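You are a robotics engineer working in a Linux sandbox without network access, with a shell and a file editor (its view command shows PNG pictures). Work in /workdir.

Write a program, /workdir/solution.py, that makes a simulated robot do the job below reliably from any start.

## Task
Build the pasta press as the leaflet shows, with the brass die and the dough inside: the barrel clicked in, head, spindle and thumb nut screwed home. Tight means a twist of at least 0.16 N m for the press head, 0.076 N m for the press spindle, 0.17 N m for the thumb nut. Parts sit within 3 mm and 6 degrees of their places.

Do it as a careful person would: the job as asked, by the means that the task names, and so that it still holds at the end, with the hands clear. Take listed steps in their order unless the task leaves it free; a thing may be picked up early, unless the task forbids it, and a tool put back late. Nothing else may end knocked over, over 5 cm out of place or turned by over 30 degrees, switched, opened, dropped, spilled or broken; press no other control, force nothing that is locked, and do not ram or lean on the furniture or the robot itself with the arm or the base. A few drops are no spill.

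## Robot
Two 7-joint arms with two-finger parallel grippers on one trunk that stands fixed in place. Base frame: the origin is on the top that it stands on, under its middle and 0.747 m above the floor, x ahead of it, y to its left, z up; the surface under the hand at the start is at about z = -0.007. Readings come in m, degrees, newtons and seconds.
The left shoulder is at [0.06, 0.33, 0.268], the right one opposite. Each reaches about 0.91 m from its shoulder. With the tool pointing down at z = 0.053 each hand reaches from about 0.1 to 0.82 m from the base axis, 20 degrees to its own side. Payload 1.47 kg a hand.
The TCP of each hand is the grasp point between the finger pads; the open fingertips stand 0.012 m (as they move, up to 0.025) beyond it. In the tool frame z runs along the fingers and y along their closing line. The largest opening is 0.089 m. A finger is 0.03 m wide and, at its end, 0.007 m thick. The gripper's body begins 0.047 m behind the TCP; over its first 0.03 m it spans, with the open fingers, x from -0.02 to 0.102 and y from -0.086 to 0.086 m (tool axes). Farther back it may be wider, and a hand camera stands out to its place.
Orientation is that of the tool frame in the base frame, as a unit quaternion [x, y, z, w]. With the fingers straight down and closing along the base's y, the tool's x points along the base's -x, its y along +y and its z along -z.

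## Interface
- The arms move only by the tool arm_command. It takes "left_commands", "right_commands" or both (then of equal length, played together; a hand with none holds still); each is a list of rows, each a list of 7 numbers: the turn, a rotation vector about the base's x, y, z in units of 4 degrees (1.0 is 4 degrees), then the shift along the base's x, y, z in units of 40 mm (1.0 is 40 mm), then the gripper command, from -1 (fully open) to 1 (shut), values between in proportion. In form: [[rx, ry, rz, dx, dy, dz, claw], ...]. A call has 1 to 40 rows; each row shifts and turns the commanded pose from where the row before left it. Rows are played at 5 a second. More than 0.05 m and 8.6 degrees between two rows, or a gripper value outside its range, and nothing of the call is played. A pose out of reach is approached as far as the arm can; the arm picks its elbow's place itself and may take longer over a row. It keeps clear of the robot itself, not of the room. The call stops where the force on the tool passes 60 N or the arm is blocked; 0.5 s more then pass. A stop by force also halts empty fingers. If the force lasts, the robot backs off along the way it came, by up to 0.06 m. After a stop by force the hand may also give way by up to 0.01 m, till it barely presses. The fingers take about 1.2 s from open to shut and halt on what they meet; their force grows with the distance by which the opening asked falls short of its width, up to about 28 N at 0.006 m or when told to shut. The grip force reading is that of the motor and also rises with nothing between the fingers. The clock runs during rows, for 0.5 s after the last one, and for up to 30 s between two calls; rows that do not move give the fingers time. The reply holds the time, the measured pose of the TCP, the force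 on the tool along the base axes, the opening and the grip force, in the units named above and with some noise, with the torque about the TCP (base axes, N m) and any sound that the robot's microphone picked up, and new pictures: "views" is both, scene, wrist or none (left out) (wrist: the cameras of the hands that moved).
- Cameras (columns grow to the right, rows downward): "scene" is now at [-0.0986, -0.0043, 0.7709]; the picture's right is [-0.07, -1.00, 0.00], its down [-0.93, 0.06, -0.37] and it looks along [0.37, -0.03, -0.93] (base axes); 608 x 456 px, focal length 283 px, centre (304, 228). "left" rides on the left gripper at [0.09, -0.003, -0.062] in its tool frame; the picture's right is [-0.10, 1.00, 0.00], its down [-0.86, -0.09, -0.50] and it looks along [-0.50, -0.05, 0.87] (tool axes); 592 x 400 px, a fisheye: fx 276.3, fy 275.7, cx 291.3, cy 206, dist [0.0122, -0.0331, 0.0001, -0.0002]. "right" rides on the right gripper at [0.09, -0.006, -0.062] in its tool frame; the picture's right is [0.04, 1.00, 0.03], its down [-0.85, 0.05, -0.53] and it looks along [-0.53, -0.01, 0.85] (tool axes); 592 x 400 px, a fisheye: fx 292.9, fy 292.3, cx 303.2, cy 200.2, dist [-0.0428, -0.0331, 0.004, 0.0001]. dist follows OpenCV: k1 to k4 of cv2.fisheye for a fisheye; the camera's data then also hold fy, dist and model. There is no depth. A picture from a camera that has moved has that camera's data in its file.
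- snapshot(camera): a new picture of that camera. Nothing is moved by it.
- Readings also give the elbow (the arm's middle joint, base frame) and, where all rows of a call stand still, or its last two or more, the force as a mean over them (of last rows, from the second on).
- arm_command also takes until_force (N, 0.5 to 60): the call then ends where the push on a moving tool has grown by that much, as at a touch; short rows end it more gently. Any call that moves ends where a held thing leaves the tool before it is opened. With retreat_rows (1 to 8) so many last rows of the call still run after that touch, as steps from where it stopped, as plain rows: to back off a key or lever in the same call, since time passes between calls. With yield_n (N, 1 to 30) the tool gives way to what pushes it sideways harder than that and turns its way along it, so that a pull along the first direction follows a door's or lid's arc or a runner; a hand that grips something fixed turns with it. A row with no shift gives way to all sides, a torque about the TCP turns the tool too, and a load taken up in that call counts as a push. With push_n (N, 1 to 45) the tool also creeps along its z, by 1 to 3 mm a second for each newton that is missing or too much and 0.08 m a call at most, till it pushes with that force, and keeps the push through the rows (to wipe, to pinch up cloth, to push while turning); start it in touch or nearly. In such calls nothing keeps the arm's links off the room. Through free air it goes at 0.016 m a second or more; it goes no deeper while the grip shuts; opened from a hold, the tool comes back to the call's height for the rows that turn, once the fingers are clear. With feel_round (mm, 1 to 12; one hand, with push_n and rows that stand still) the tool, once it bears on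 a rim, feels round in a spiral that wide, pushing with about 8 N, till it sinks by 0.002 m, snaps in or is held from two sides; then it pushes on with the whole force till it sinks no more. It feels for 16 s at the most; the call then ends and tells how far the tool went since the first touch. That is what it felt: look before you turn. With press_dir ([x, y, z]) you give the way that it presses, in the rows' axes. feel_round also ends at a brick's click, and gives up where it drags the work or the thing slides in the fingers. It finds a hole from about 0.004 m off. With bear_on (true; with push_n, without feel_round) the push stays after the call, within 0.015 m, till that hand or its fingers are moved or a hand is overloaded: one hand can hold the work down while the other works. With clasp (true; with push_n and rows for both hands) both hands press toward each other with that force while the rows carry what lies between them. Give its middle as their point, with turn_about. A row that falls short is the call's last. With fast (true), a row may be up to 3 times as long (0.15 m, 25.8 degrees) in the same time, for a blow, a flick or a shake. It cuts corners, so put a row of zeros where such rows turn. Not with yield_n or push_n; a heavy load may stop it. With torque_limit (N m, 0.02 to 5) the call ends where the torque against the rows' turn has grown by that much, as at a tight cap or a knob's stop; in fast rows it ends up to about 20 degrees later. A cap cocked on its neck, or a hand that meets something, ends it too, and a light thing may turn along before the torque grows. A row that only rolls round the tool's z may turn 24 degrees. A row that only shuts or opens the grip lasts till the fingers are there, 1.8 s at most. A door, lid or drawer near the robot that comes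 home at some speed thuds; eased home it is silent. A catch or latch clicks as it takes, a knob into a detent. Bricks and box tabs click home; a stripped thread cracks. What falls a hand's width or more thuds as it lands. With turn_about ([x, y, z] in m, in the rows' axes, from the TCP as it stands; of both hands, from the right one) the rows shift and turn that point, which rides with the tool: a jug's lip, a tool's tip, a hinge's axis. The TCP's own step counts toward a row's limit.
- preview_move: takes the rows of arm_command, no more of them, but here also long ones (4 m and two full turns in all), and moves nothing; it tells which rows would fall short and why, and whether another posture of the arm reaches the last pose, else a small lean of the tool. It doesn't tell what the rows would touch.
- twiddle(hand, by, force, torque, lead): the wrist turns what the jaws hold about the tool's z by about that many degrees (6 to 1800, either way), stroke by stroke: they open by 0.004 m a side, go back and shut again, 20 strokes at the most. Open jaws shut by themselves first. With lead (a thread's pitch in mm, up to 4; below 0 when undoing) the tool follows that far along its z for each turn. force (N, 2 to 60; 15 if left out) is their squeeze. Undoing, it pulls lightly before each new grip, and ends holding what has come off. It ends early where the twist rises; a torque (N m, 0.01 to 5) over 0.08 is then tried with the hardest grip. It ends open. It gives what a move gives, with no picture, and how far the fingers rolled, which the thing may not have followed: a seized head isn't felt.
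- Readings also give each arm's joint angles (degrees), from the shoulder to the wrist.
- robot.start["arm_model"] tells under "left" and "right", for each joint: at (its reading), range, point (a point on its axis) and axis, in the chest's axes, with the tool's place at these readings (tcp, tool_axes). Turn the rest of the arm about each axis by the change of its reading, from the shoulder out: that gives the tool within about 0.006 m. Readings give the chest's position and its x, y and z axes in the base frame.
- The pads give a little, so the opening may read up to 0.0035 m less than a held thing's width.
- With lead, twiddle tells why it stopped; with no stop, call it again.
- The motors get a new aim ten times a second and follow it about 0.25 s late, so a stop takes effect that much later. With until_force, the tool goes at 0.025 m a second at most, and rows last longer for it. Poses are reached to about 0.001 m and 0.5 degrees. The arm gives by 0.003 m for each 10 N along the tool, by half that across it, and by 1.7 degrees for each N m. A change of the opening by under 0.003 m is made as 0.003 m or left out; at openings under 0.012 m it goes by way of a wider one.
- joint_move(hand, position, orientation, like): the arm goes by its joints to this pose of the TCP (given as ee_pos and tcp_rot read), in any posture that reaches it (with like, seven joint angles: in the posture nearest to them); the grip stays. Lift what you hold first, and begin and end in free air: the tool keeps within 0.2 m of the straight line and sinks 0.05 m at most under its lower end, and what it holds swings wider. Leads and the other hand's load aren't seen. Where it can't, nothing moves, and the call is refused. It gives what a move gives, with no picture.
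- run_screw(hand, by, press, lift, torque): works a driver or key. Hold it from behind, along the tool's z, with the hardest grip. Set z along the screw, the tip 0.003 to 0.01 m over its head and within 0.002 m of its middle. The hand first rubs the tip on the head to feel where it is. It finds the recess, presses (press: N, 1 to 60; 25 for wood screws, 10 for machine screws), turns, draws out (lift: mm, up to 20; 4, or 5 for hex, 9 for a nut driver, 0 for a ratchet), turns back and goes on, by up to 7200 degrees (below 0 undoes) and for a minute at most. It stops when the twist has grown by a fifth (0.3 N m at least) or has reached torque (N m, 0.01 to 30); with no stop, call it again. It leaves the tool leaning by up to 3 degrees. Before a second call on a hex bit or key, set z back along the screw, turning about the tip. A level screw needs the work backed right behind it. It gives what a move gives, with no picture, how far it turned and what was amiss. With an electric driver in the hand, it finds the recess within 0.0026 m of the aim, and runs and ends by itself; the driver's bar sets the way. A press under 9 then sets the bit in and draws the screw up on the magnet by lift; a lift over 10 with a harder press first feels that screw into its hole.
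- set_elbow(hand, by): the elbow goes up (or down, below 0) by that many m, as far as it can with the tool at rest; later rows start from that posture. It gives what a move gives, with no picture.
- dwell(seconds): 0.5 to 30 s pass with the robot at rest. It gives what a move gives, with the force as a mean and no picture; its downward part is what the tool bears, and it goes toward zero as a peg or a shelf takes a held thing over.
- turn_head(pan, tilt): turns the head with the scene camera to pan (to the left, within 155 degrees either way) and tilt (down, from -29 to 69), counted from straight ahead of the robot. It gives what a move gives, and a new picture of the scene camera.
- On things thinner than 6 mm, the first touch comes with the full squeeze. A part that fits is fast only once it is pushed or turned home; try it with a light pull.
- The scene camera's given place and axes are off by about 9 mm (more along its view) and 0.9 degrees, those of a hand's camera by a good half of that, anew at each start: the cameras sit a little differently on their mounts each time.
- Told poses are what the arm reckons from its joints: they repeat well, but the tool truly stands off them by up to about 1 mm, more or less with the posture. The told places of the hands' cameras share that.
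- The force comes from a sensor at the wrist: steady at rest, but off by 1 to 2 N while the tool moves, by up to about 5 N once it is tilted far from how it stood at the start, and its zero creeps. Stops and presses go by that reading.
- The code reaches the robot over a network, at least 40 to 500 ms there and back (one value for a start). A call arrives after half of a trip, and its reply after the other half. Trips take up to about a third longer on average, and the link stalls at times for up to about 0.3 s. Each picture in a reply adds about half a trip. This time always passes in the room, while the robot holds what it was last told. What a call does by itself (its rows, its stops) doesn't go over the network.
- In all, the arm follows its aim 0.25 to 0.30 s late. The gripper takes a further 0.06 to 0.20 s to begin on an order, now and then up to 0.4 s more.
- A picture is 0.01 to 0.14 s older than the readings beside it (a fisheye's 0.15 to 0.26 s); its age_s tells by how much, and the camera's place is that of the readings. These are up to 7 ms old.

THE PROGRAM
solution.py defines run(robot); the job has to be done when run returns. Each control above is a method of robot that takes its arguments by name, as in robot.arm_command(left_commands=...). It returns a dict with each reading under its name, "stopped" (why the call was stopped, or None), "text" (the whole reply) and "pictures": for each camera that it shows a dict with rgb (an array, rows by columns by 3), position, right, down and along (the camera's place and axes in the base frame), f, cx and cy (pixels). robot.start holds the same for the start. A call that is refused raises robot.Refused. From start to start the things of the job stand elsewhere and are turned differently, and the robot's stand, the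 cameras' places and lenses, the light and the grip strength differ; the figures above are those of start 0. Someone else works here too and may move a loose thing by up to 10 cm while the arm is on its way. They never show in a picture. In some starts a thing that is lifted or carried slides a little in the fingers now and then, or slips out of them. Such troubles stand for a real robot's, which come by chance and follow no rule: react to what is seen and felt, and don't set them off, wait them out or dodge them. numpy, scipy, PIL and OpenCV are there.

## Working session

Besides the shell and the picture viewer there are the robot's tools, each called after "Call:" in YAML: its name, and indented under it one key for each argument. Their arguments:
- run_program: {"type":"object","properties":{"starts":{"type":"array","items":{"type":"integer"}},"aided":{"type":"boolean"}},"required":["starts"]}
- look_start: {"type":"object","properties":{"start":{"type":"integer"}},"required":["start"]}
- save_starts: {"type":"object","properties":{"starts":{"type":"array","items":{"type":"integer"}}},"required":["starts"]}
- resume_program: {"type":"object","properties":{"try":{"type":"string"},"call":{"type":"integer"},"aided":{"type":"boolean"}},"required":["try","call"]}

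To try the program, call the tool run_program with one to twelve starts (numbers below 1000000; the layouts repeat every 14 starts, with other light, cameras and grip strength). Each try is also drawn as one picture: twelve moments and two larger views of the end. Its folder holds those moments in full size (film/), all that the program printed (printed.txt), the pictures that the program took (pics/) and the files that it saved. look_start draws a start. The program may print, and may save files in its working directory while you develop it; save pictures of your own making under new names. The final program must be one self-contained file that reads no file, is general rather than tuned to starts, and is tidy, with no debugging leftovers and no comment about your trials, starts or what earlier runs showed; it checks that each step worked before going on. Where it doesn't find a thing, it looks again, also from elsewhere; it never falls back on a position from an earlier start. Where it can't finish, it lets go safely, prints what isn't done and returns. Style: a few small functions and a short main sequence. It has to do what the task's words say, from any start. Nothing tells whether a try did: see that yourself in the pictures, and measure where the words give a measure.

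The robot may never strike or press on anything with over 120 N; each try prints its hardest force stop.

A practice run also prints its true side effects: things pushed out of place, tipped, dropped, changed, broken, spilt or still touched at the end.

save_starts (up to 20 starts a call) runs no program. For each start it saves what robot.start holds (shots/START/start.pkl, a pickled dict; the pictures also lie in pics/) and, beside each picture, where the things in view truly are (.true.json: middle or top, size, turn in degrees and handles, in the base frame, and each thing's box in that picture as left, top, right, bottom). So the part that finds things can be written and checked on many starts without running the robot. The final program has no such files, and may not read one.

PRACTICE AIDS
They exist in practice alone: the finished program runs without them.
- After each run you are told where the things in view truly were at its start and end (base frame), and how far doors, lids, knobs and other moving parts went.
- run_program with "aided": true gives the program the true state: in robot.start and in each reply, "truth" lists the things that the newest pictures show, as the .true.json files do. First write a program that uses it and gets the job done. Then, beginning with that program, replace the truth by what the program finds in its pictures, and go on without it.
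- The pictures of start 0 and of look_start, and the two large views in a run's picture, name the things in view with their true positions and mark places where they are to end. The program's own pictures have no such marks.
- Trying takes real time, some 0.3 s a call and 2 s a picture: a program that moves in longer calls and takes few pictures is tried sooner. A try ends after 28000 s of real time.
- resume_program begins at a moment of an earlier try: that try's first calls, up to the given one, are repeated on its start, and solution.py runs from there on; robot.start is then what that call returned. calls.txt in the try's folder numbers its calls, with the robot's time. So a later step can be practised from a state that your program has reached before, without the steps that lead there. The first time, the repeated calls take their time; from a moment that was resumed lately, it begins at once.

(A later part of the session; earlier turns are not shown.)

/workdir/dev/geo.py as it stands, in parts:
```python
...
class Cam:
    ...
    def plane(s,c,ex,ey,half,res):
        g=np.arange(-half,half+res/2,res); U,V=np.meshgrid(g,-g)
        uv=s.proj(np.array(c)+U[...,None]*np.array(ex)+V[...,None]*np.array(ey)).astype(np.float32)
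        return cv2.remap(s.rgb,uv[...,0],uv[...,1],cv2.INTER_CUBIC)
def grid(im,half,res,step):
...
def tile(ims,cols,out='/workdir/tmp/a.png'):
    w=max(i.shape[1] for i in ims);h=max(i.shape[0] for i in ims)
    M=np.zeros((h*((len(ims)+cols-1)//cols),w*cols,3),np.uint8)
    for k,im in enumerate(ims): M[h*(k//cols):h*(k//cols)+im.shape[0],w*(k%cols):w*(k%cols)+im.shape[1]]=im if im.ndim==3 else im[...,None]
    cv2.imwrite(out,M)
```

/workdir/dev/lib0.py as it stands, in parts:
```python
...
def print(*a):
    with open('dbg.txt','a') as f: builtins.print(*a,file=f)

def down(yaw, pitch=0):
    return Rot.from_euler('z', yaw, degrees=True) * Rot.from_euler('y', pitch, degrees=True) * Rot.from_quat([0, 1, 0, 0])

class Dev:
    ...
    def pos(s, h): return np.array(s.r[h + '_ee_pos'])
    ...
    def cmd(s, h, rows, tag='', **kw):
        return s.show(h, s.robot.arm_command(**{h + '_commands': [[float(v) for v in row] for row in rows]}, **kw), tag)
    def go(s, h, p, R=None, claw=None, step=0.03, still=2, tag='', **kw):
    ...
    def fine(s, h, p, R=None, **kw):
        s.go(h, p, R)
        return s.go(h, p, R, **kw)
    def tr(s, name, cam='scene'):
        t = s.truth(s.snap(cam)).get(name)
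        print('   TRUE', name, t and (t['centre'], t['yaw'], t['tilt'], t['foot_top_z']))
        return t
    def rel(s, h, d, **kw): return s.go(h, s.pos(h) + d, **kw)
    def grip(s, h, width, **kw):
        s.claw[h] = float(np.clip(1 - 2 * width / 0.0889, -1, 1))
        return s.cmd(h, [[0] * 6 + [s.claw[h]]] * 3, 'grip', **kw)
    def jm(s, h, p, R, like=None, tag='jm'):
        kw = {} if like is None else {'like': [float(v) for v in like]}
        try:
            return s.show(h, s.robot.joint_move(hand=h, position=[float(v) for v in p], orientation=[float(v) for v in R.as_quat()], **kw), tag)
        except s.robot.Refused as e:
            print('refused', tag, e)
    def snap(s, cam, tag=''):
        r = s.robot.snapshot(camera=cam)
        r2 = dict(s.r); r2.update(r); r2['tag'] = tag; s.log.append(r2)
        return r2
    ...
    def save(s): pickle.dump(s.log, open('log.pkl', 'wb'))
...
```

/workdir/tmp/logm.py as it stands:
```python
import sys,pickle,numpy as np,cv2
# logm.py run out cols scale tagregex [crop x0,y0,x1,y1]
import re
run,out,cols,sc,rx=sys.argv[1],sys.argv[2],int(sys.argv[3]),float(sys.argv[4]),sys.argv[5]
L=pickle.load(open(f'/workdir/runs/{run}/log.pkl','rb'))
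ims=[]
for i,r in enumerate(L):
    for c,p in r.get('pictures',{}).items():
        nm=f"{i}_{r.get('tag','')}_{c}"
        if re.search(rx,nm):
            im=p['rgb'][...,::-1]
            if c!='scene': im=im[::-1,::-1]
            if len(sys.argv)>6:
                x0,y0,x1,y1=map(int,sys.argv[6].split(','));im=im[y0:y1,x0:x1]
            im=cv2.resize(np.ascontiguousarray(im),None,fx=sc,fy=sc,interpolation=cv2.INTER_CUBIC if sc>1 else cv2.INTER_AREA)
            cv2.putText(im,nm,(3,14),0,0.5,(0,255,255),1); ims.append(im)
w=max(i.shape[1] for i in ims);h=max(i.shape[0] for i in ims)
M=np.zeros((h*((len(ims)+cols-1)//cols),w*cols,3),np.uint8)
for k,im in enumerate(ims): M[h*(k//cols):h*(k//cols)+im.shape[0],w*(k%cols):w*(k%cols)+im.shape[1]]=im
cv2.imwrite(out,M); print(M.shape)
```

```bash
cd /workdir; R=$(ls runs | tail -1); echo $R; cat runs/$R/dbg.txt;  python3 tmp/logm.py $R tmp/a.png 3 0.8 'pre|held|over|touch|done|scene'
```

```text
006_start8
1  right t 4.1 p [0.3001, -0.5001, 0.3992] yaw -0.1 F [-0.17, -0.6, -0.08] T [0.01, 0.01, 0.0] w 0.0888 0.1 q 57 -65 -38 114 -39 118 -162 
2  left t 6.7 p [0.2903, 0.1993, 0.1999] yaw 45.2 F [0.27, -0.37, -0.17] T [0.03, 0.02, -0.01] w 0.0888 0.0 q 51 -43 -19 156 -14 66 -91 
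3  left t 9.0 p [0.2892, 0.2005, 0.0405] yaw 45.1 F [0.12, -0.29, -0.17] T [0.03, -0.05, 0.0] w 0.0888 0.0 q 52 -17 -28 170 -18 26 -93 
4 grip left t 10.4 p [0.2893, 0.2004, 0.0406] yaw 45.1 F [-0.25, -0.17, 0.26] T [0.04, -0.05, 0.0] w 0.0888 0.1 q 52 -17 -28 170 -18 26 -93 
5 table left t 15.2 p [0.2896, 0.2005, 0.0066] yaw 45.1 F [0.2, -0.1, 0.7] T [0.02, 0.0, -0.01] w 0.0888 0.1 q 56 -6 -30 170 -11 15 -97 ["stopped in row 20 (left hand): the force on the tool changed by as much as was asked; the commanded pose now lies on the row's line, as far along as the tool got"]
6 rest left t 16.5 p [0.2895, 0.2005, 0.0066] yaw 45.1 F [0.24, 0.04, 0.69] T [0.02, 0.02, -0.02] w 0.0888 0.1 q 56 -6 -30 170 -11 15 -97 
7  left t 18.0 p [0.29, 0.2, 0.0401] yaw 44.6 F [-0.42, 0.05, 0.06] T [0.02, -0.04, -0.01] w 0.0888 0.0 q 52 -17 -27 170 -18 25 -93 
8 grip left t 20.2 p [0.29, 0.2, 0.04] yaw 44.6 F [-0.28, -0.04, -0.22] T [0.01, -0.03, -0.01] w 0.04 0.1 q 52 -16 -27 170 -18 25 -93 
9 table left t 23.6 p [0.2903, 0.1995, 0.0185] yaw 44.6 F [-0.1, 0.0, 0.8] T [-0.03, 0.03, 0.0] w 0.04 0.0 q 54 -9 -29 170 -15 18 -95 ["stopped in row 13 (left hand): the force on the tool changed by as much as was asked; the commanded pose now lies on the row's line, as far along as the tool got"]
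10 rest left t 25.0 p [0.2903, 0.1996, 0.0185] yaw 44.6 F [0.01, -0.03, 0.49] T [-0.04, 0.03, 0.0] w 0.04 0.0 q 54 -9 -29 170 -15 18 -95 
11  left t 27.6 p [0.2898, 0.2005, 0.1998] yaw 45.1 F [-0.33, 0.16, 0.2] T [-0.03, -0.03, -0.01] w 0.04 0.2 q 50 -43 -18 156 -14 66 -92 
12  left t 29.8 p [0.2062, 0.0838, 0.1996] yaw 16.3 F [-0.36, -0.45, -0.1] T [0.02, -0.04, -0.01] w 0.0711 0.1 q 69 -36 -8 153 -6 62 -99 
13  left t 31.7 p [0.2064, 0.0844, 0.0803] yaw 15.7 F [-0.05, 0.24, 0.15] T [0.04, 0.02, -0.01] w 0.0711 0.1 q 69 -20 -11 164 -6 35 -100 
14 pre left t 33.1 p [0.2064, 0.0834, 0.0804] yaw 15.7 F [0.32, -0.14, -0.06] T [0.02, 0.04, -0.01] w 0.0711 0.0 q 69 -20 -11 164 -6 35 -100 
15 grip left t 35.5 p [0.2072, 0.0835, 0.0802] yaw 15.7 F [0.17, -0.12, 0.05] T [0.02, 0.03, 0.0] w 0.0 19.9 q 69 -20 -11 164 -6 35 -100 
16 held left t 38.0 p [0.2069, 0.0841, 0.241] yaw 15.7 F [0.04, 0.24, 0.39] T [0.0, 0.01, -0.01] w 0.0 19.9 q 69 -38 -9 147 -5 70 -99 
17  left t 40.3 p [0.191, -0.0408, 0.2207] yaw -6.2 F [-0.06, -0.45, -0.02] T [0.01, 0.0, -0.01] w 0.0 20.4 q 78 -14 -7 133 -2 60 -113 
18 over left t 41.6 p [0.192, -0.0406, 0.2207] yaw -6.7 F [0.2, 0.19, 0.19] T [-0.04, 0.04, 0.0] w 0.0 19.4 q 78 -14 -7 133 -2 60 -114 
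19 touch left t 47.7 p [0.1918, -0.0399, 0.1517] yaw -6.7 F [-0.07, 0.15, -0.06] T [-0.03, -0.01, 0.0] w 0.0 20.4 q 77 -8 -7 140 -1 48 -115 
   TRUE press barrel ([0.214, 0.109, 0.017], -127.0, 90, [-0.017, 0.052])
20 push left t 51.0 p [0.1916, -0.0403, 0.1093] yaw -6.7 F [0.02, -0.23, -0.02] T [0.02, -0.01, 0.0] w 0.0 20.5 q 77 -3 -7 142 0 40 -115 
   TRUE press barrel ([0.214, 0.109, 0.017], -127.0, 90, [-0.017, 0.052])
21 push left t 54.1 p [0.1918, -0.0415, 0.0978] yaw -6.6 F [-2.94, 6.21, 15.41] T [0.01, -0.1, 0.02] w 0.0 20.1 q 77 -2 -6 143 0 37 -115 
   TRUE press barrel ([0.214, 0.109, 0.017], -127.0, 90, [-0.017, 0.052])
22 push left t 57.1 p [0.1919, -0.0417, 0.0978] yaw -6.8 F [-6.14, 14.33, 29.89] T [-0.32, -0.21, 0.0] w 0.0 19.4 q 77 -2 -6 143 0 37 -115 
   TRUE press barrel ([0.214, 0.109, 0.017], -127.0, 90, [-0.017, 0.052])
23 push left t 60.3 p [0.1919, -0.0418, 0.0977] yaw -6.8 F [-8.44, 18.53, 41.0] T [-0.14, -0.22, 0.01] w 0.0 19.9 q 77 -2 -6 144 0 37 -115 
   TRUE press barrel ([0.214, 0.109, 0.017], -127.0, 90, [-0.017, 0.052])
24 grip left t 67.3 p [0.192, -0.0418, 0.1012] yaw -6.5 F [-1.67, 3.7, 7.68] T [0.02, 0.0, -0.03] w 0.0036 0.1 q 76 -3 -6 143 -1 38 -115 
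25 done left t 69.1 p [0.1913, -0.0398, 0.16] yaw -6.5 F [-0.24, 0.51, -0.26] T [0.0, -0.06, 0.0] w 0.0703 0.1 q 76 -9 -5 139 -1 50 -115 
   TRUE press barrel ([0.214, 0.109, 0.017], -127.0, 90, [-0.017, 0.052])
26  left t 71.5 p [0.1913, 0.0599, 0.1994] yaw -6.5 F [-0.25, 0.57, 0.01] T [-0.01, -0.02, -0.02] w 0.0703 0.1 q 72 -32 -7 151 -4 61 -118 
27 jm left t 74.2 p [0.1208, -0.0642, 0.0822] yaw 45.0 F [-0.8, 0.4, 0.5] T [-0.01, -0.07, 0.03] w 0.0725 0.1 q 10 -14 76 153 73 18 -111 ['stops so far: 1, the hardest at 78 N', 'stopped (left hand): the force on the tool passed its limit at 78 N (the readings are from after the stop); the commanded pose is now the measured one']
every row is in reach
(730, 1458, 3)
```

View /workdir/tmp/a.png

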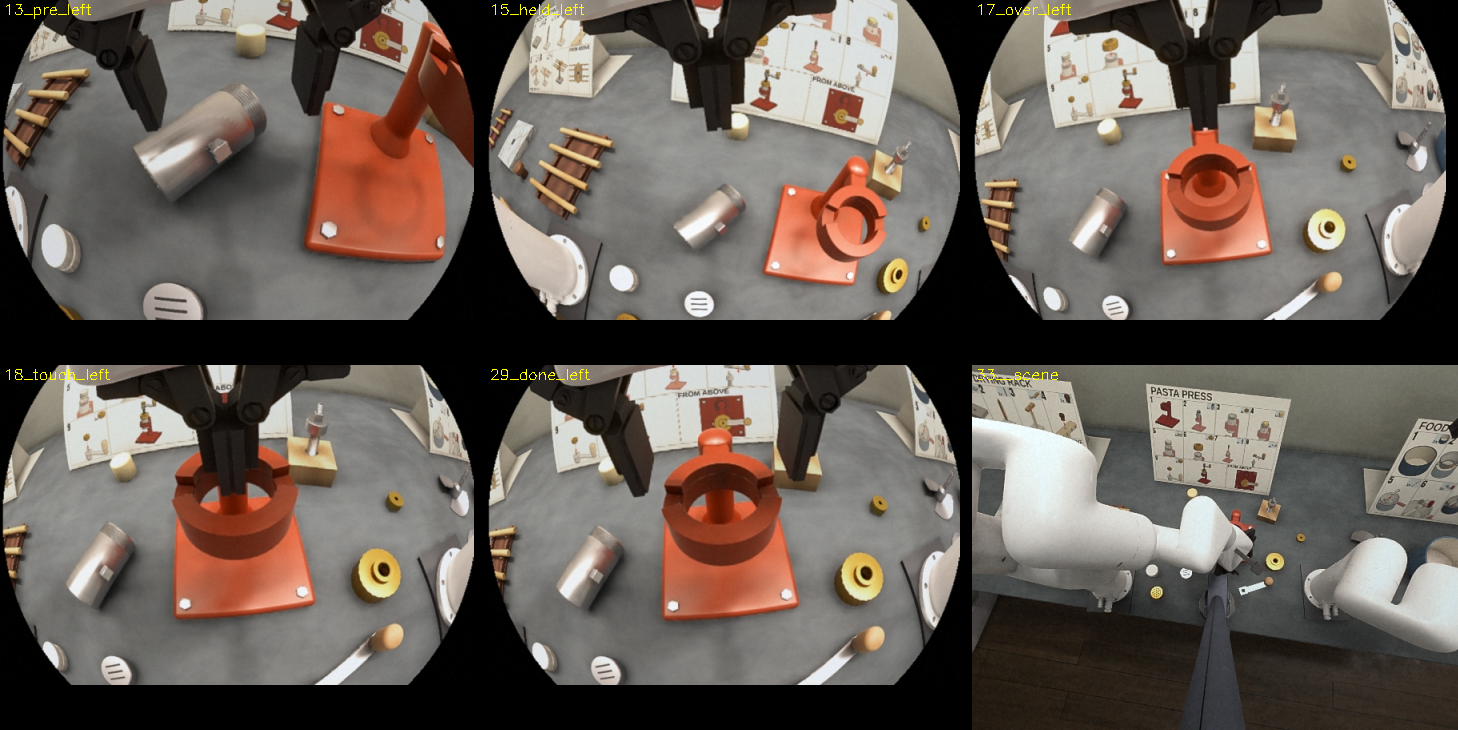

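```bash
cd /workdir; ls runs/006_start8/film; python3 -c "
from PIL import Image
import glob
fs=sorted(glob.glob('runs/006_start8/film/*.png'))[1:6]
M=Image.new('RGB',(360*5,400))
for k,f in enumerate(fs): M.paste(Image.open(f).crop((180,90,360,290)).resize((360,400),Image.LANCZOS),(360*k,0))
M.save('tmp/b.png')"
cat > dev/e2.py <<'EOF'
S=1.044; Z=-0.0055
def tip(w): return 0.055*np.sqrt(1-((w/2-0.009)/0.055)**2)-0.030
def main(d):
    h = 'left'
    d.go(h, (0.27, 0.13, 0.2), down(0))
    d.go('right', (0.27, -0.13, 0.3), down(0))
    d.go('right', (0.27, -0.13, 0.35), down(80, -60), views='wrist', tag='hand')
    d.go(h, (0.27, 0.13, 0.2), down(90))
    d.snap('right', 'hand')
    d.grip(h, 0.045)
    d.snap('right', 'hand')
    d.go('right', (0.27, -0.13, 0.35), down(0))
    d.go('right', (0.35, -0.5, 0.35))
    d.go(h, (0.2065, 0.084, 0.2), down(16), claw=-0.6)
    d.fine(h, (0.2065, 0.084, Z+0.06*S+tip(0.045)), down(16), views='wrist', tag='pre')
    d.grip(h, 0, views='wrist')
    assert d.r[h + '_gripper_width'] > 0.03
    d.rel(h, (0, 0, 0.16), views='wrist', tag='held')
    R = down(-6.5)
    d.fine(h, (0.1913, -0.0406, d.pos(h)[2]-0.02), R, views='wrist', tag='over')
    d.rel(h, (0, 0, -0.07), step=0.003, until_force=4, views='wrist', tag='touch')
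    d.tr('press barrel', h)
    for f in (10, 20, 30, 42):
        d.cmd(h, [[0]*6+[1]]*10, push_n=f, tag='push')
        d.tr('press barrel', h)
    d.grip(h, 0.07)
    d.rel(h, (0, 0, 0.08), views='wrist', tag='done')
    d.tr('press barrel', h)
EOF
cat dev/lib0.py dev/e2.py > solution.py
```

```text
00_0s.png
01_7s.png
02_15s.png
03_28s.png
04_33s.png
05_40s.png
06_48s.png
07_54s.png
08_60s.png
09_74s.png
10_75s.png
11_75s.png
```

Call:
run_program:
  starts: [8]
  aided: true

```text
start 8: the program ran to its end; ended at 61 s after 29 calls; force stops 0; side effects: fm crock was pushed out of place; picture: runs/007_start8/film.png
truly, at the start (base frame, m): brass die middle [0.032, 0.186, 0.003], turned -112.0 degrees; pasta dough middle [0.378, 0.098, 0.012], turned -89.0 degrees; press piston middle [0.1, 0.208, 0.005], turned -108.0 degrees; press crank middle [0.06, -0.117, 0.018], turned -70.0 degrees; press barrel middle [0.206, 0.084, 0.039], turned -74.0 degrees; press head middle [0.141, -0.179, 0.009], turned -108.0 degrees; press spindle middle [0.318, -0.166, 0.052], turned -109.0 degrees; thumb nut middle [0.229, -0.271, 0.002], turned -110.0 degrees; pasta press leaflet middle [0.513, 0.024, 0.127], turned -97.0 degrees; spindle block middle [0.318, -0.166, 0.011], turned -109.0 degrees; dowel middle [0.316, 0.392, 0.016], turned 173.0 degrees; dowel middle [0.271, 0.397, 0.016], turned 173.0 degrees; dowel middle [0.226, 0.402, 0.016], turned 173.0 degrees; dowel rest middle [0.247, 0.4, 0.005], turned -97.0 degrees; dowel middle [0.181, 0.407, 0.016], turned 173.0 degrees
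truly, at the end (base frame, m): brass die middle [0.032, 0.186, 0.003], turned -112.0 degrees; pasta dough middle [0.378, 0.098, 0.012], turned -89.0 degrees; press piston middle [0.1, 0.208, 0.005], turned -108.0 degrees; press crank middle [0.06, -0.117, 0.018], turned -70.0 degrees; press barrel middle [0.191, -0.042, 0.125], turned -97.0 degrees; press head middle [0.141, -0.179, 0.009], turned -108.0 degrees; press spindle middle [0.318, -0.166, 0.052], turned -109.0 degrees; thumb nut middle [0.229, -0.271, 0.002], turned -110.0 degrees; spindle block middle [0.318, -0.166, 0.011], turned -109.0 degrees; steel die middle [0.097, 0.1, 0.003], turned -77.0 degrees; pasta press leaflet middle [0.513, 0.024, 0.127], turned -97.0 degrees; food mill leaflet middle [0.404, -0.73, 0.127], turned -97.0 degrees; mill paddle middle [0.212, -0.482, 0.042], turned -67.0 degrees; blue crock middle [0.135, -0.71, 0.04], turned -62.0 degrees
```

```bash
cd /workdir; R=$(ls runs | tail -1); echo $R; tail -n +8 runs/$R/dbg.txt;  python3 tmp/logm.py $R tmp/c.png 3 0.8 'pre|held|over|touch|done|scene'; cd dev; python3 - <<EOF
from geo import *
L=pickle.load(open('/workdir/runs/$R/log.pkl','rb'));cal=pickle.load(open('/workdir/tmp/cal8.pkl','rb'))
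ims=[]
for r in L:
    if r['tag']=='hand':
        k=Cam(r['pictures']['right'],cal['right'][0]); k.rgb=(255*(k.rgb/255)**.6).astype(np.uint8)
        ims.append(grid(k.plane(np.array(r['left_ee_pos'])+[0,0,.1],[1,0,0],[0,0,1],.15,.0005),.15,.0005,.02))
tile(ims,3)
tile([cv2.imread('/workdir/tmp/%s.png'%c) for c in 'bac'],1)
EOF
```

```text
007_start8
8  left t 26.2 p [0.2056, 0.0843, 0.1998] yaw 16.2 F [0.09, 0.05, 0.01] T [-0.01, 0.01, -0.01] w 0.0711 0.1 q 72 -36 -12 153 -7 63 -97 ['hardest press of base, trunk or arm so far: 33 N']
9  left t 28.2 p [0.2068, 0.0833, 0.0808] yaw 16.2 F [0.18, -0.69, -0.23] T [0.08, -0.01, -0.01] w 0.0711 0.1 q 72 -20 -14 164 -8 35 -98 ['hardest press of base, trunk or arm so far: 33 N']
10 pre left t 29.6 p [0.2068, 0.0845, 0.0809] yaw 15.6 F [0.28, -0.05, 0.21] T [0.0, 0.04, -0.01] w 0.0711 0.0 q 72 -21 -14 164 -9 35 -98 ['hardest press of base, trunk or arm so far: 33 N']
11 grip left t 31.9 p [0.2069, 0.0843, 0.08] yaw 15.6 F [-0.01, -0.06, 0.4] T [-0.02, -0.05, -0.02] w 0.0451 27.5 q 72 -20 -14 164 -9 35 -98 ['hardest press of base, trunk or arm so far: 33 N']
12 held left t 34.4 p [0.2065, 0.0845, 0.2403] yaw 15.6 F [-0.1, 0.28, -3.29] T [-0.02, -0.02, -0.01] w 0.0451 27.9 q 72 -38 -11 147 -7 70 -97 ['hardest press of base, trunk or arm so far: 33 N']
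13  left t 36.7 p [0.1912, -0.041, 0.2197] yaw -6.0 F [0.22, -0.49, -4.0] T [0.03, 0.06, -0.01] w 0.0451 27.7 q 82 -14 -10 132 -3 61 -112 ['hardest press of base, trunk or arm so far: 33 N']
14 over left t 38.2 p [0.192, -0.0402, 0.2209] yaw -6.8 F [0.14, -0.11, -3.61] T [0.02, 0.0, -0.01] w 0.0451 27.6 q 82 -14 -10 133 -3 61 -113 ['hardest press of base, trunk or arm so far: 33 N']
15 touch left t 43.1 p [0.1917, -0.0404, 0.1669] yaw -6.8 F [-0.1, -0.1, -2.7] T [-0.03, -0.04, -0.01] w 0.0451 27.5 q 81 -10 -10 138 -2 51 -114 ['hardest press of base, trunk or arm so far: 33 N', "stopped in row 21 (left hand): the force on the tool changed by as much as was asked; the commanded pose now lies on the row's line, as far along as the tool got"]
   TRUE press barrel ([0.191, -0.041, 0.126], -97.0, 0, [0.081, 0.17])
16 push left t 46.4 p [0.1919, -0.0412, 0.1668] yaw -6.8 F [-1.03, 2.46, 5.68] T [0.16, 0.04, -0.01] w 0.0451 27.4 q 81 -10 -10 138 -2 51 -114 ['hardest press of base, trunk or arm so far: 33 N']
   TRUE press barrel ([0.191, -0.042, 0.126], -97.0, 0, [0.081, 0.17])
17 push left t 49.5 p [0.192, -0.0414, 0.1665] yaw -6.8 F [-3.12, 7.33, 15.79] T [0.23, 0.07, 0.01] w 0.0451 27.5 q 81 -10 -10 138 -2 51 -114 ['hardest press of base, trunk or arm so far: 33 N']
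   TRUE press barrel ([0.191, -0.042, 0.126], -97.0, 0, [0.081, 0.17])
18 push left t 52.5 p [0.1936, -0.041, 0.1513] yaw -6.8 F [-1.2, 10.6, 20.28] T [0.59, 0.08, -0.03] w 0.0451 27.7 q 81 -8 -10 139 -2 48 -114 ['heard: snap', 'hardest press of base, trunk or arm so far: 33 N']
   TRUE press barrel ([0.191, -0.042, 0.125], -97.0, 0, [0.08, 0.169])
19 push left t 55.7 p [0.1936, -0.041, 0.1512] yaw -6.8 F [-3.31, 20.66, 37.74] T [0.71, 0.15, -0.03] w 0.0451 28.1 q 80 -8 -10 139 -2 48 -114 ['hardest press of base, trunk or arm so far: 33 N']
   TRUE press barrel ([0.191, -0.042, 0.125], -97.0, 0, [0.08, 0.169])
20 grip left t 58.5 p [0.1936, -0.0409, 0.1513] yaw -6.8 F [-0.28, 0.04, -0.51] T [0.0, -0.04, -0.01] w 0.07 0.0 q 80 -8 -10 139 -2 48 -114 ['hardest press of base, trunk or arm so far: 33 N']
21 done left t 60.2 p [0.1914, -0.0408, 0.2113] yaw -7.1 F [-0.26, 0.37, 0.32] T [-0.03, -0.05, -0.01] w 0.07 0.0 q 80 -13 -9 134 -2 59 -114 ['hardest press of base, trunk or arm so far: 33 N']
   TRUE press barrel ([0.191, -0.042, 0.125], -97.0, 0, [0.08, 0.169])
(640, 1422, 3)
```

View /workdir/tmp/a.png

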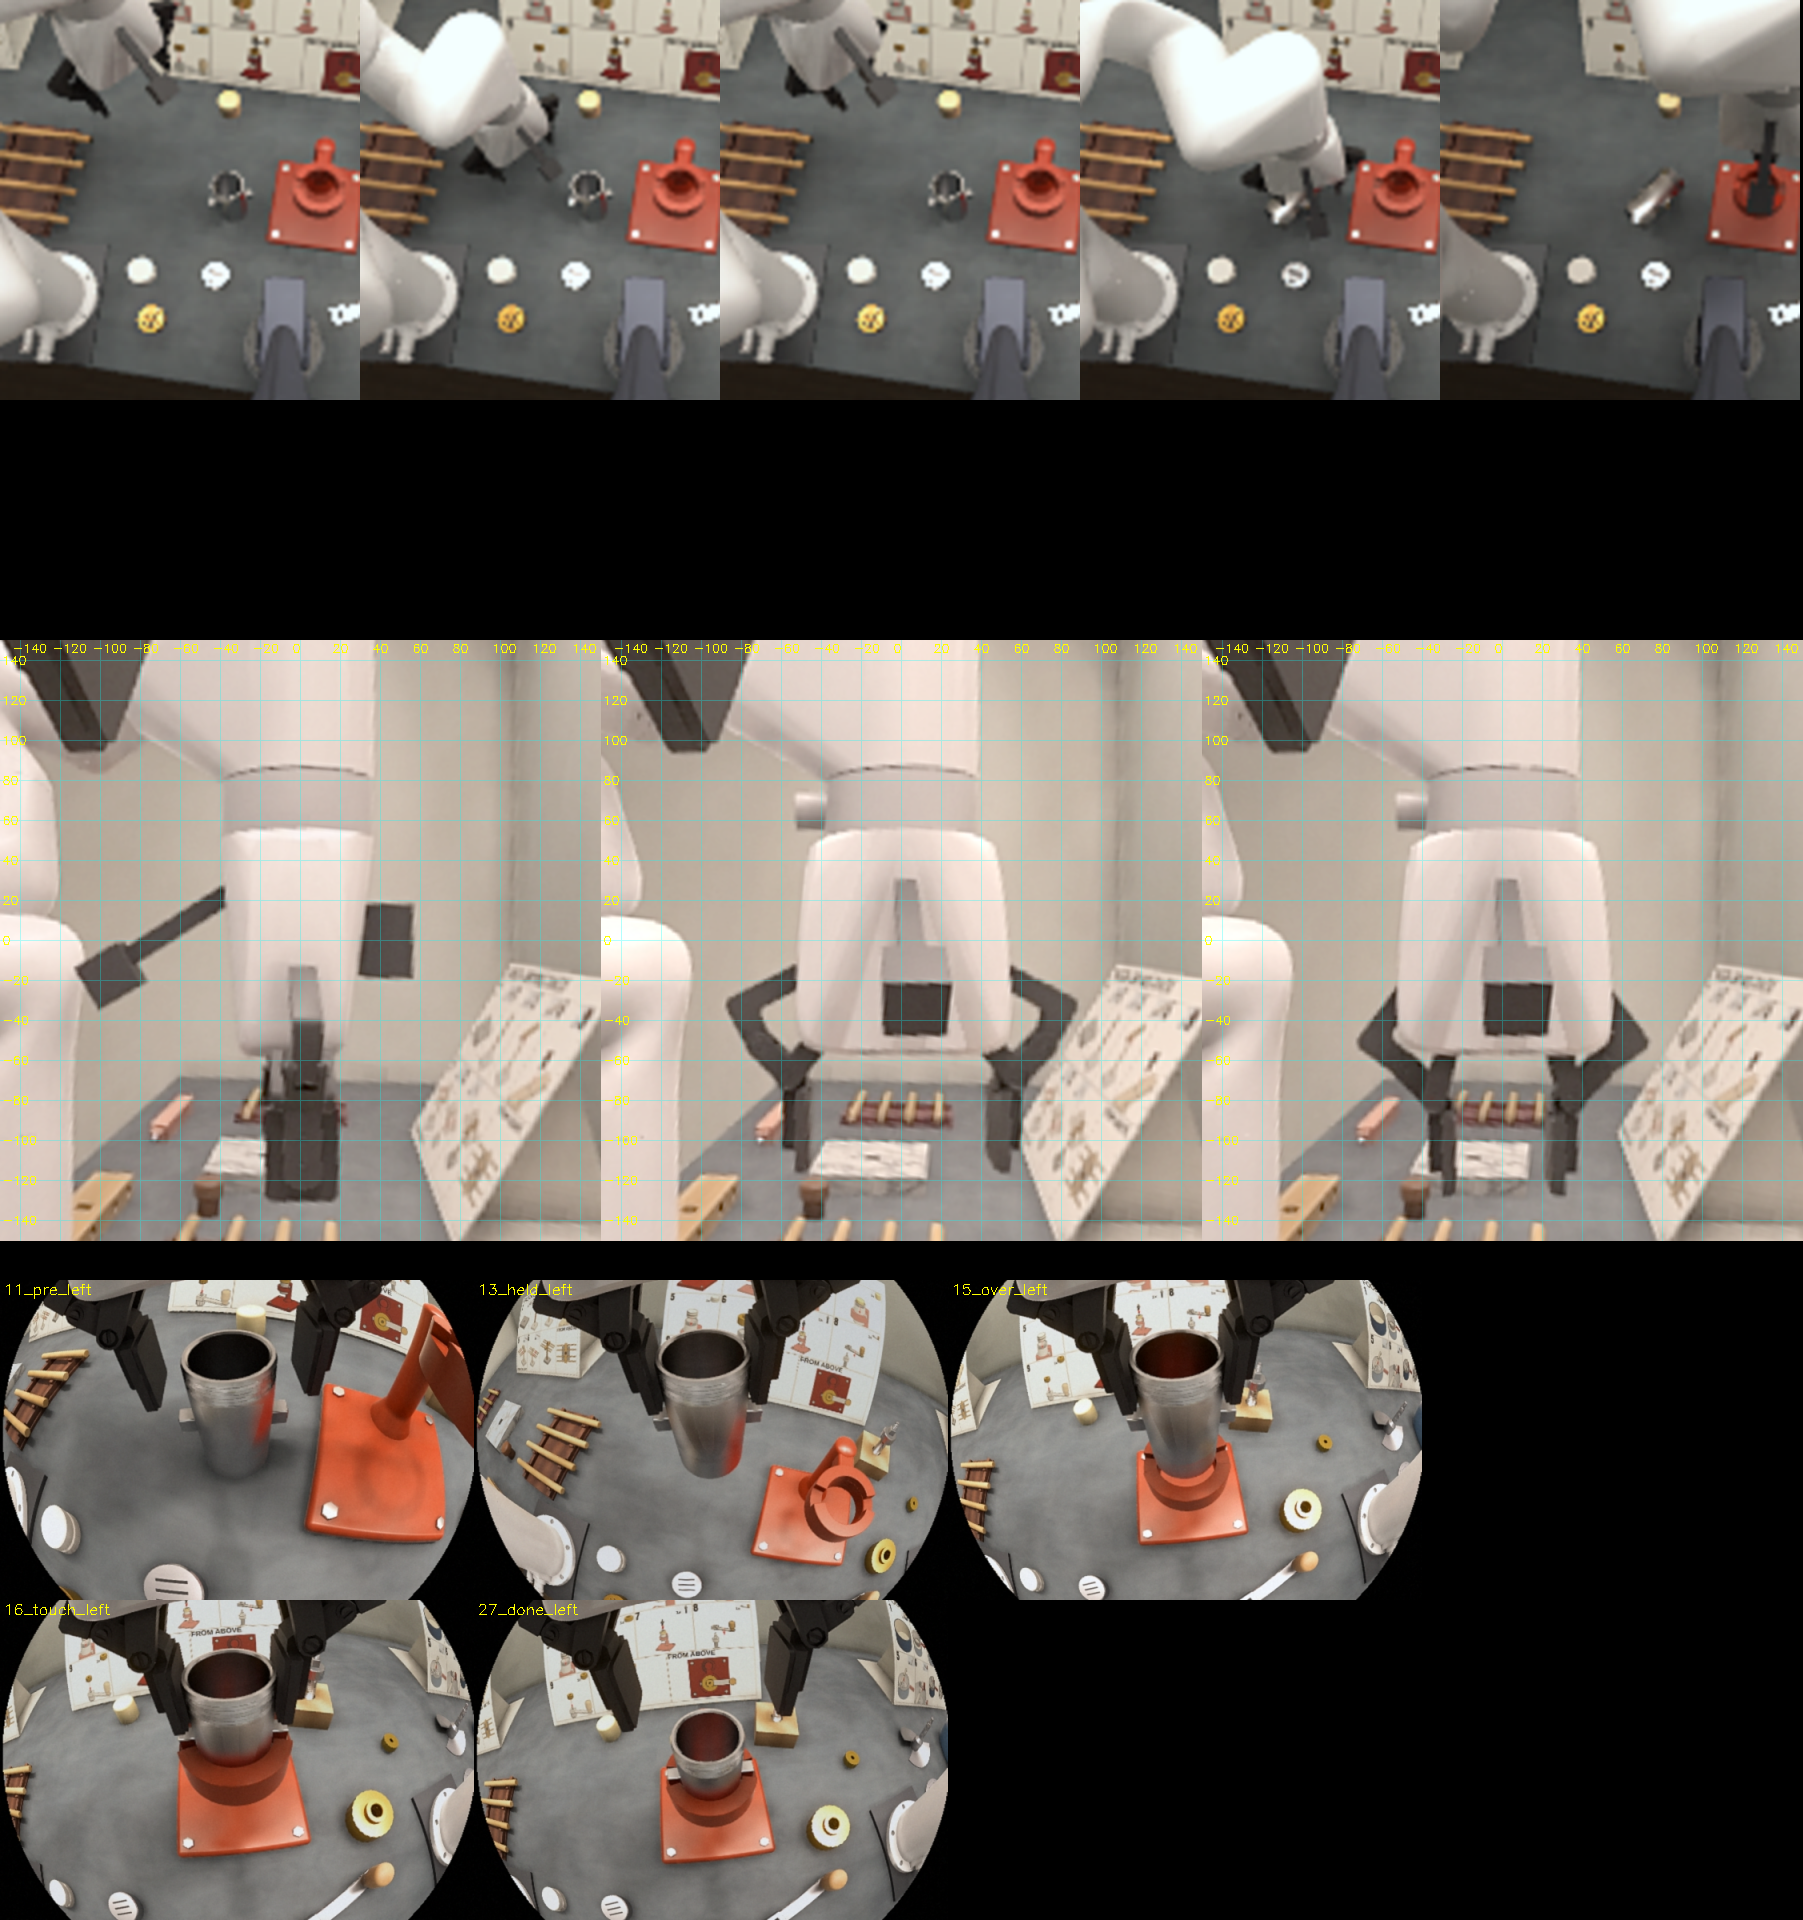

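```bash
cd /workdir; head -7 runs/007_start8/dbg.txt | sed -e 's/F \[.*\] w /w /'; python3 -c "
import pickle
for r in pickle.load(open('runs/007_start8/log.pkl','rb'))[:9]: print(r['right_elbow'],end='')
print()
for r in pickle.load(open('runs/004_start8/log.pkl','rb'))[:30]: print(r['right_ee_pos'],r['right_elbow'],[round(v) for v in r['right_joint angles']])
"
```

```text
1  left t 2.7 p [0.2702, 0.1301, 0.1993] yaw -0.0 w 0.0888 0.1 q 69 -38 -23 152 -15 64 -122 
2  right t 4.9 p [0.2697, -0.1302, 0.3] yaw -0.1 w 0.0888 0.0 q 50 -37 -5 137 -3 79 -132 
3 hand right t 8.5 p [0.2695, -0.129, 0.3486] yaw 73.7 w 0.0888 0.1 q 94 -115 -44 163 -54 69 -175 ['right hand out of reach, approached as far as the arm can: row 14 (row 14: joint 2, 7 at its end (1 is at the shoulder); short by 0.002 m and 5.0 degrees)', 'the right forearm leant on something, up to 38 N', 'hardest press of base, trunk or arm so far: 33 N']
4  left t 12.3 p [0.2701, 0.13, 0.1999] yaw 89.8 w 0.0888 0.2 q 50 -35 -5 152 -4 62 -42 ['hardest press of base, trunk or arm so far: 33 N']
5 grip left t 14.8 p [0.2701, 0.1299, 0.1999] yaw 89.8 w 0.0451 0.0 q 50 -35 -5 152 -4 62 -42 ['hardest press of base, trunk or arm so far: 33 N']
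6  right t 19.1 p [0.2699, -0.1305, 0.3495] yaw -0.1 w 0.0888 0.1 q 92 -45 -30 127 -21 93 -111 ['hardest press of base, trunk or arm so far: 33 N']
7  right t 22.8 p [0.3501, -0.5004, 0.3497] yaw -0.0 w 0.0888 0.1 q 74 -76 -43 116 -51 122 -152 ['hardest press of base, trunk or arm so far: 33 N']
[0.0621, -0.342, 0.5651][-0.024, -0.4402, 0.532][0.1191, -0.6059, 0.1741][0.1188, -0.606, 0.175][0.1188, -0.606, 0.175][0.1188, -0.606, 0.175][0.1188, -0.606, 0.175][0.0929, -0.506, 0.506][0.02, -0.605, 0.374]
[0.3856, -0.0698, 0.3742] [0.0621, -0.342, 0.5651] [51, -12, -10, 105, -2, 86, -139]
[0.2246, -0.0406, 0.2302] [0.0109, -0.4008, 0.5529] [57, -27, 3, 142, 2, 65, -121]
[0.225, -0.0394, 0.2305] [-0.0051, -0.3888, 0.5519] [48, -27, 10, 142, 5, 65, -80]
[0.2258, -0.0402, 0.2297] [-0.0221, -0.378, 0.5501] [40, -28, 18, 142, 9, 65, -38]
[0.2247, -0.0399, 0.3099] [-0.0289, -0.3839, 0.547] [40, -30, 16, 130, 8, 79, -38]
[0.2245, -0.0402, 0.2301] [-0.0429, -0.3639, 0.5449] [31, -30, 26, 142, 14, 66, 3]
[0.225, -0.0396, 0.2302] [-0.064, -0.3469, 0.538] [21, -33, 34, 141, 19, 68, 44]
[0.3025, -0.0404, 0.2211] [0.145, -0.2881, 0.55] [13, 9, 24, 111, 20, 94, 33]
[0.1749, -0.0409, 0.2393] [-0.151, -0.403, 0.4651] [29, -55, 47, 151, 16, 62, 58]
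[0.2547, 0.0124, 0.2345] [0.1411, -0.255, 0.5439] [26, 13, 38, 102, -5, 97, 6]
[0.2255, 0.0519, 0.2069] [0.1829, -0.153, 0.4739] [46, 38, 40, 81, -26, 120, -1]
[0.2257, -0.0911, 0.2386] [-0.1228, -0.4329, 0.478] [32, -55, 10, 162, 32, 60, -65]
[0.3182, -0.1663, 0.25] [-0.0601, -0.3599, 0.5389] [19, -34, 11, 144, 7, 70, -64]
[0.3177, -0.1654, 0.1259] [-0.0131, -0.343, 0.5561] [20, -24, 14, 158, 8, 46, -63]
[0.3186, -0.1917, 0.1152] [-0.0081, -0.395, 0.55] [30, -27, -26, 168, 45, 42, -120]
[0.3176, -0.1448, 0.1302] [0.056, -0.3029, 0.5641] [15, -8, 32, 141, -14, 64, -36]
[0.318, -0.1656, 0.1054] [0.007, -0.3449, 0.5609] [24, -20, 9, 160, 4, 41, -106]
[0.3181, -0.1665, 0.1248] [0.0031, -0.3672, 0.5581] [32, -23, 0, 158, 0, 45, -148]
[0.318, -0.1663, 0.2051] [-0.034, -0.3861, 0.5451] [31, -32, 1, 150, 0, 62, -148]
[0.2299, -0.2705, 0.1994] [-0.1929, -0.3178, 0.4238] [0, -68, 15, 166, 14, 81, -56]
[0.2291, -0.2716, 0.1302] [-0.1921, -0.3262, 0.427] [3, -67, 20, 177, 19, 70, -56]
[0.2292, -0.2704, 0.0698] [-0.065, -0.5641, 0.4039] [53, -69, -54, 181, -54, 68, -6]
[0.2292, -0.2705, 0.1906] [-0.0449, -0.589, 0.3709] [62, -78, -32, 166, -32, 90, -5]
[0.1408, -0.179, 0.1997] [0.056, -0.5948, 0.404] [86, -72, -18, 167, -17, 85, -8]
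[0.1414, -0.1788, 0.1399] [0.0469, -0.595, 0.404] [83, -72, -23, 176, -23, 75, -9]
[0.1408, -0.179, 0.0996] [0.0851, -0.5979, 0.394] [88, -73, -38, 181, -38, 72, -2]
[0.0597, -0.1174, 0.1402] [0.1639, -0.5208, 0.472] [113, -56, -25, 171, -23, 64, 19]
[0.06, -0.1168, 0.1204] [0.12, -0.5161, 0.493] [104, -51, -16, 174, -15, 57, 56]
[0.0601, -0.1168, 0.2704] [0.1309, -0.535, 0.4718] [106, -57, -11, 151, -9, 85, 56]
[0.2999, -0.3498, 0.3497] [0.19, -0.5949, 0.305] [111, -92, -28, 125, -43, 138, -12]
```

```bash
cd /workdir; cat >> dev/lib0.py <<'EOF'

SH = {'left': np.array([0.06, 0.33, 0.268]), 'right': np.array([0.06, -0.33, 0.268])}
def wrap(a): return (a + 180) % 360 - 180
def tip(w): return 0.055*np.sqrt(1-((w/2-0.009)/0.055)**2)-0.030
def polar(h, p):
    v = np.array(p) - SH[h]
    return np.degrees(np.arctan2(v[1], v[0])), np.hypot(v[0], v[1])
def cart(h, az, r, z): return np.array([SH[h][0] + r * np.cos(np.radians(az)), SH[h][1] + r * np.sin(np.radians(az)), z])
def planar(h, p, yaw, flip=0):
    az, r = polar(h, p)
    x, z = r + (0.076 if flip else -0.076), p[2] + 0.247 - 0.268
    a, b, c = 0.2977, 0.3512, np.hypot(x, z)
    up = np.arctan2(x, z) - np.arccos(np.clip((a * a + c * c - b * b) / (2 * a * c), -1, 1))
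    j2 = np.degrees(up) - 10.16
    j4 = np.degrees(np.arccos(np.clip((a * a + b * b - c * c) / (2 * a * b), -1, 1))) - 10.16 - 12.75
    sg = 1 if h == 'right' else -1
    return np.array([sg * az, j2, 0, 180 - j4, flip, (j4 - j2) * (-1 if flip else 1), sg * wrap(az - yaw - (0 if flip else 180))])
def fk(robot, h, q):
    m = robot.start['arm_model'][h]; p = np.array(m['tcp']); R = Rot.from_matrix(np.array(m['tool_axes']).T)
    for i in range(6, -1, -1):
        T = Rot.from_rotvec(np.array(m['axis'][i]) * (q[i] - m['at'][i]), degrees=True)
        p = T.apply(p - m['point'][i]) + m['point'][i]; R = T * R
    return p + robot.start['chest position'], R
def gojoints(d, h, q, n):
    q0 = np.array(d.r[h + '_joint angles'])
    for t in np.linspace(0, 1, n + 1)[1:]:
        qq = q0 + t * (q - q0); print('   want', qq.round())
        d.jm(h, *fk(d.robot, h, qq), like=qq)
def path_rows(h, pts, claw=-0.2):
    # pts: (pos, yaw(unwrapped), pitch)
    rows = []
    for (p0, y0, t0), (p1, y1, t1) in zip(pts, pts[1:]):
        a0, r0 = polar(h, p0); a1, r1 = polar(h, p1)
        n = int(max(abs(a1 - a0) / 20, abs(y1 - y0) / 60)) + 1
        P = [(cart(h, a0 + t * (a1 - a0), r0 + t * (r1 - r0), p0[2] + t * (p1[2] - p0[2])), down(y0 + t * (y1 - y0), t0 + t * (t1 - t0))) for t in np.linspace(0, 1, n + 1)]
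        rows += [[float(v) for v in (*((B[1] * A[1].inv()).as_rotvec(degrees=True) / 4), *((B[0] - A[0]) / 0.04), claw)] for A, B in zip(P, P[1:])]
    return rows
EOF
cat > dev/e3.py <<'EOF'
def main(d):
    for h, az in (('left', 90), ('right', -90)):
        gojoints(d, h, planar(h, cart(h, az, 0.35, 0.3), az - 180), 2)
    d.snap('scene')
    P = {'right': [(0.023, 0.209), (0.032, 0.186), (0.084, 0.201), (0.112, 0.221), (0.1, 0.208)], 'left': [(0.13, -0.268), (0.188, -0.299), (0.053, -0.162), (0.003, -0.079), (0.038, -0.166), (0.092, -0.071), (0.101, 0.028)]}
    for h in P:
        p0 = np.array([0.25, 0, 0.3]); az0 = polar(h, p0)[0]
        gojoints(d, h, planar(h, p0, az0 - 180), 3)
        for x, y in P[h]:
            az = polar(h, (x, y, 0))[0]
            for dy in (-135, -90, 0, 90, 135, 165):
                yaw = az - 180 + dy
                t = d.robot.preview_move(**{h + '_commands': path_rows(h, [(p0, az0 - 180, 0), ((x, y, 0.2), yaw, 0), ((x, y, 0.1), yaw, 0), ((x, y, 0.022), yaw, 0)])})['text']
                print(h, x, y, 'yaw', round(wrap(yaw)), t[:260])
        az = 90 if h == 'left' else -90
        gojoints(d, h, planar(h, cart(h, az, 0.35, 0.3), az - 180), 3)
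    h = 'right'
    p0 = cart(h, -90, 0.2, 0.25)
    gojoints(d, h, planar(h, p0, -90, 170), 4)
    d.snap('scene')
    d.go(h, p0, down(-90))
    for r in (0.1, 0.12, 0.14, 0.16, 0.2, 0.3, 0.35):
        for z in (0.02, 0.3, 0.35):
            t = d.robot.preview_move(**{h + '_commands': path_rows(h, [(p0, -90, 0), (cart(h, -90, r, 0.2), 30, 0), (cart(h, -90, r, z), 30, 0)])})['text']
            print('flip', r, z, t[:260])
EOF
cat dev/lib0.py dev/e3.py > solution.py
```

```text
(no output)
```

Call:
run_program:
  starts: [2]

```text
start 2: the program ran to its end; ended at 78 s after 116 calls; force stops 0; side effects: none; picture: runs/008_start2/film.png
truly, at the start (base frame, m): brass die middle [0.084, 0.201, 0.0], turned -66.0 degrees; pasta dough middle [0.272, 0.149, 0.01], turned -81.0 degrees; press piston middle [0.2, 0.201, 0.002], turned -96.0 degrees; press crank middle [0.057, -0.145, 0.016], turned -97.0 degrees; press barrel middle [0.24, 0.072, 0.037], turned -75.0 degrees; press head middle [0.14, -0.166, 0.007], turned -97.0 degrees; press spindle middle [0.271, -0.179, 0.05], turned -83.0 degrees; thumb nut middle [0.13, -0.268, 0.0], turned -107.0 degrees; pasta press leaflet middle [0.486, -0.022, 0.12], turned -101.0 degrees; dowel middle [0.299, 0.414, 0.013], turned -4.0 degrees; dowel middle [0.255, 0.417, 0.013], turned -4.0 degrees; spindle block middle [0.271, -0.179, 0.009], turned -83.0 degrees; dowel middle [0.21, 0.42, 0.013], turned -4.0 degrees; dowel rest middle [0.233, 0.418, 0.002], turned -94.0 degrees; dowel middle [0.165, 0.422, 0.013], turned -4.0 degrees; steel die middle [0.098, 0.111, 0.0], turned -74.0 degrees
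truly, at the end (base frame, m): brass die middle [0.084, 0.201, 0.0], turned -66.0 degrees; pasta dough middle [0.272, 0.149, 0.01], turned -81.0 degrees; press piston middle [0.2, 0.201, 0.002], turned -96.0 degrees; press crank middle [0.057, -0.145, 0.016], turned -97.0 degrees; press barrel middle [0.24, 0.072, 0.037], turned -75.0 degrees; press head middle [0.14, -0.166, 0.007], turned -97.0 degrees; press spindle middle [0.271, -0.179, 0.05], turned -83.0 degrees; thumb nut middle [0.13, -0.268, 0.0], turned -107.0 degrees; sieve disk middle [0.101, -0.47, 0.004], turned -94.0 degrees; cross bar middle [-0.024, -0.622, 0.002], turned -4.0 degrees; blue crock middle [0.168, -0.665, 0.037], turned -94.0 degrees; mill paddle middle [0.241, -0.464, 0.04], turned -64.0 degrees; rack knob middle [0.179, 0.577, 0.01], turned -94.0 degrees; rack head middle [0.055, 0.525, 0.003], turned -4.0 degrees; dowel middle [0.165, 0.422, 0.013], turned -4.0 degrees; dowel middle [0.21, 0.42, 0.013], turned -4.0 degrees
```

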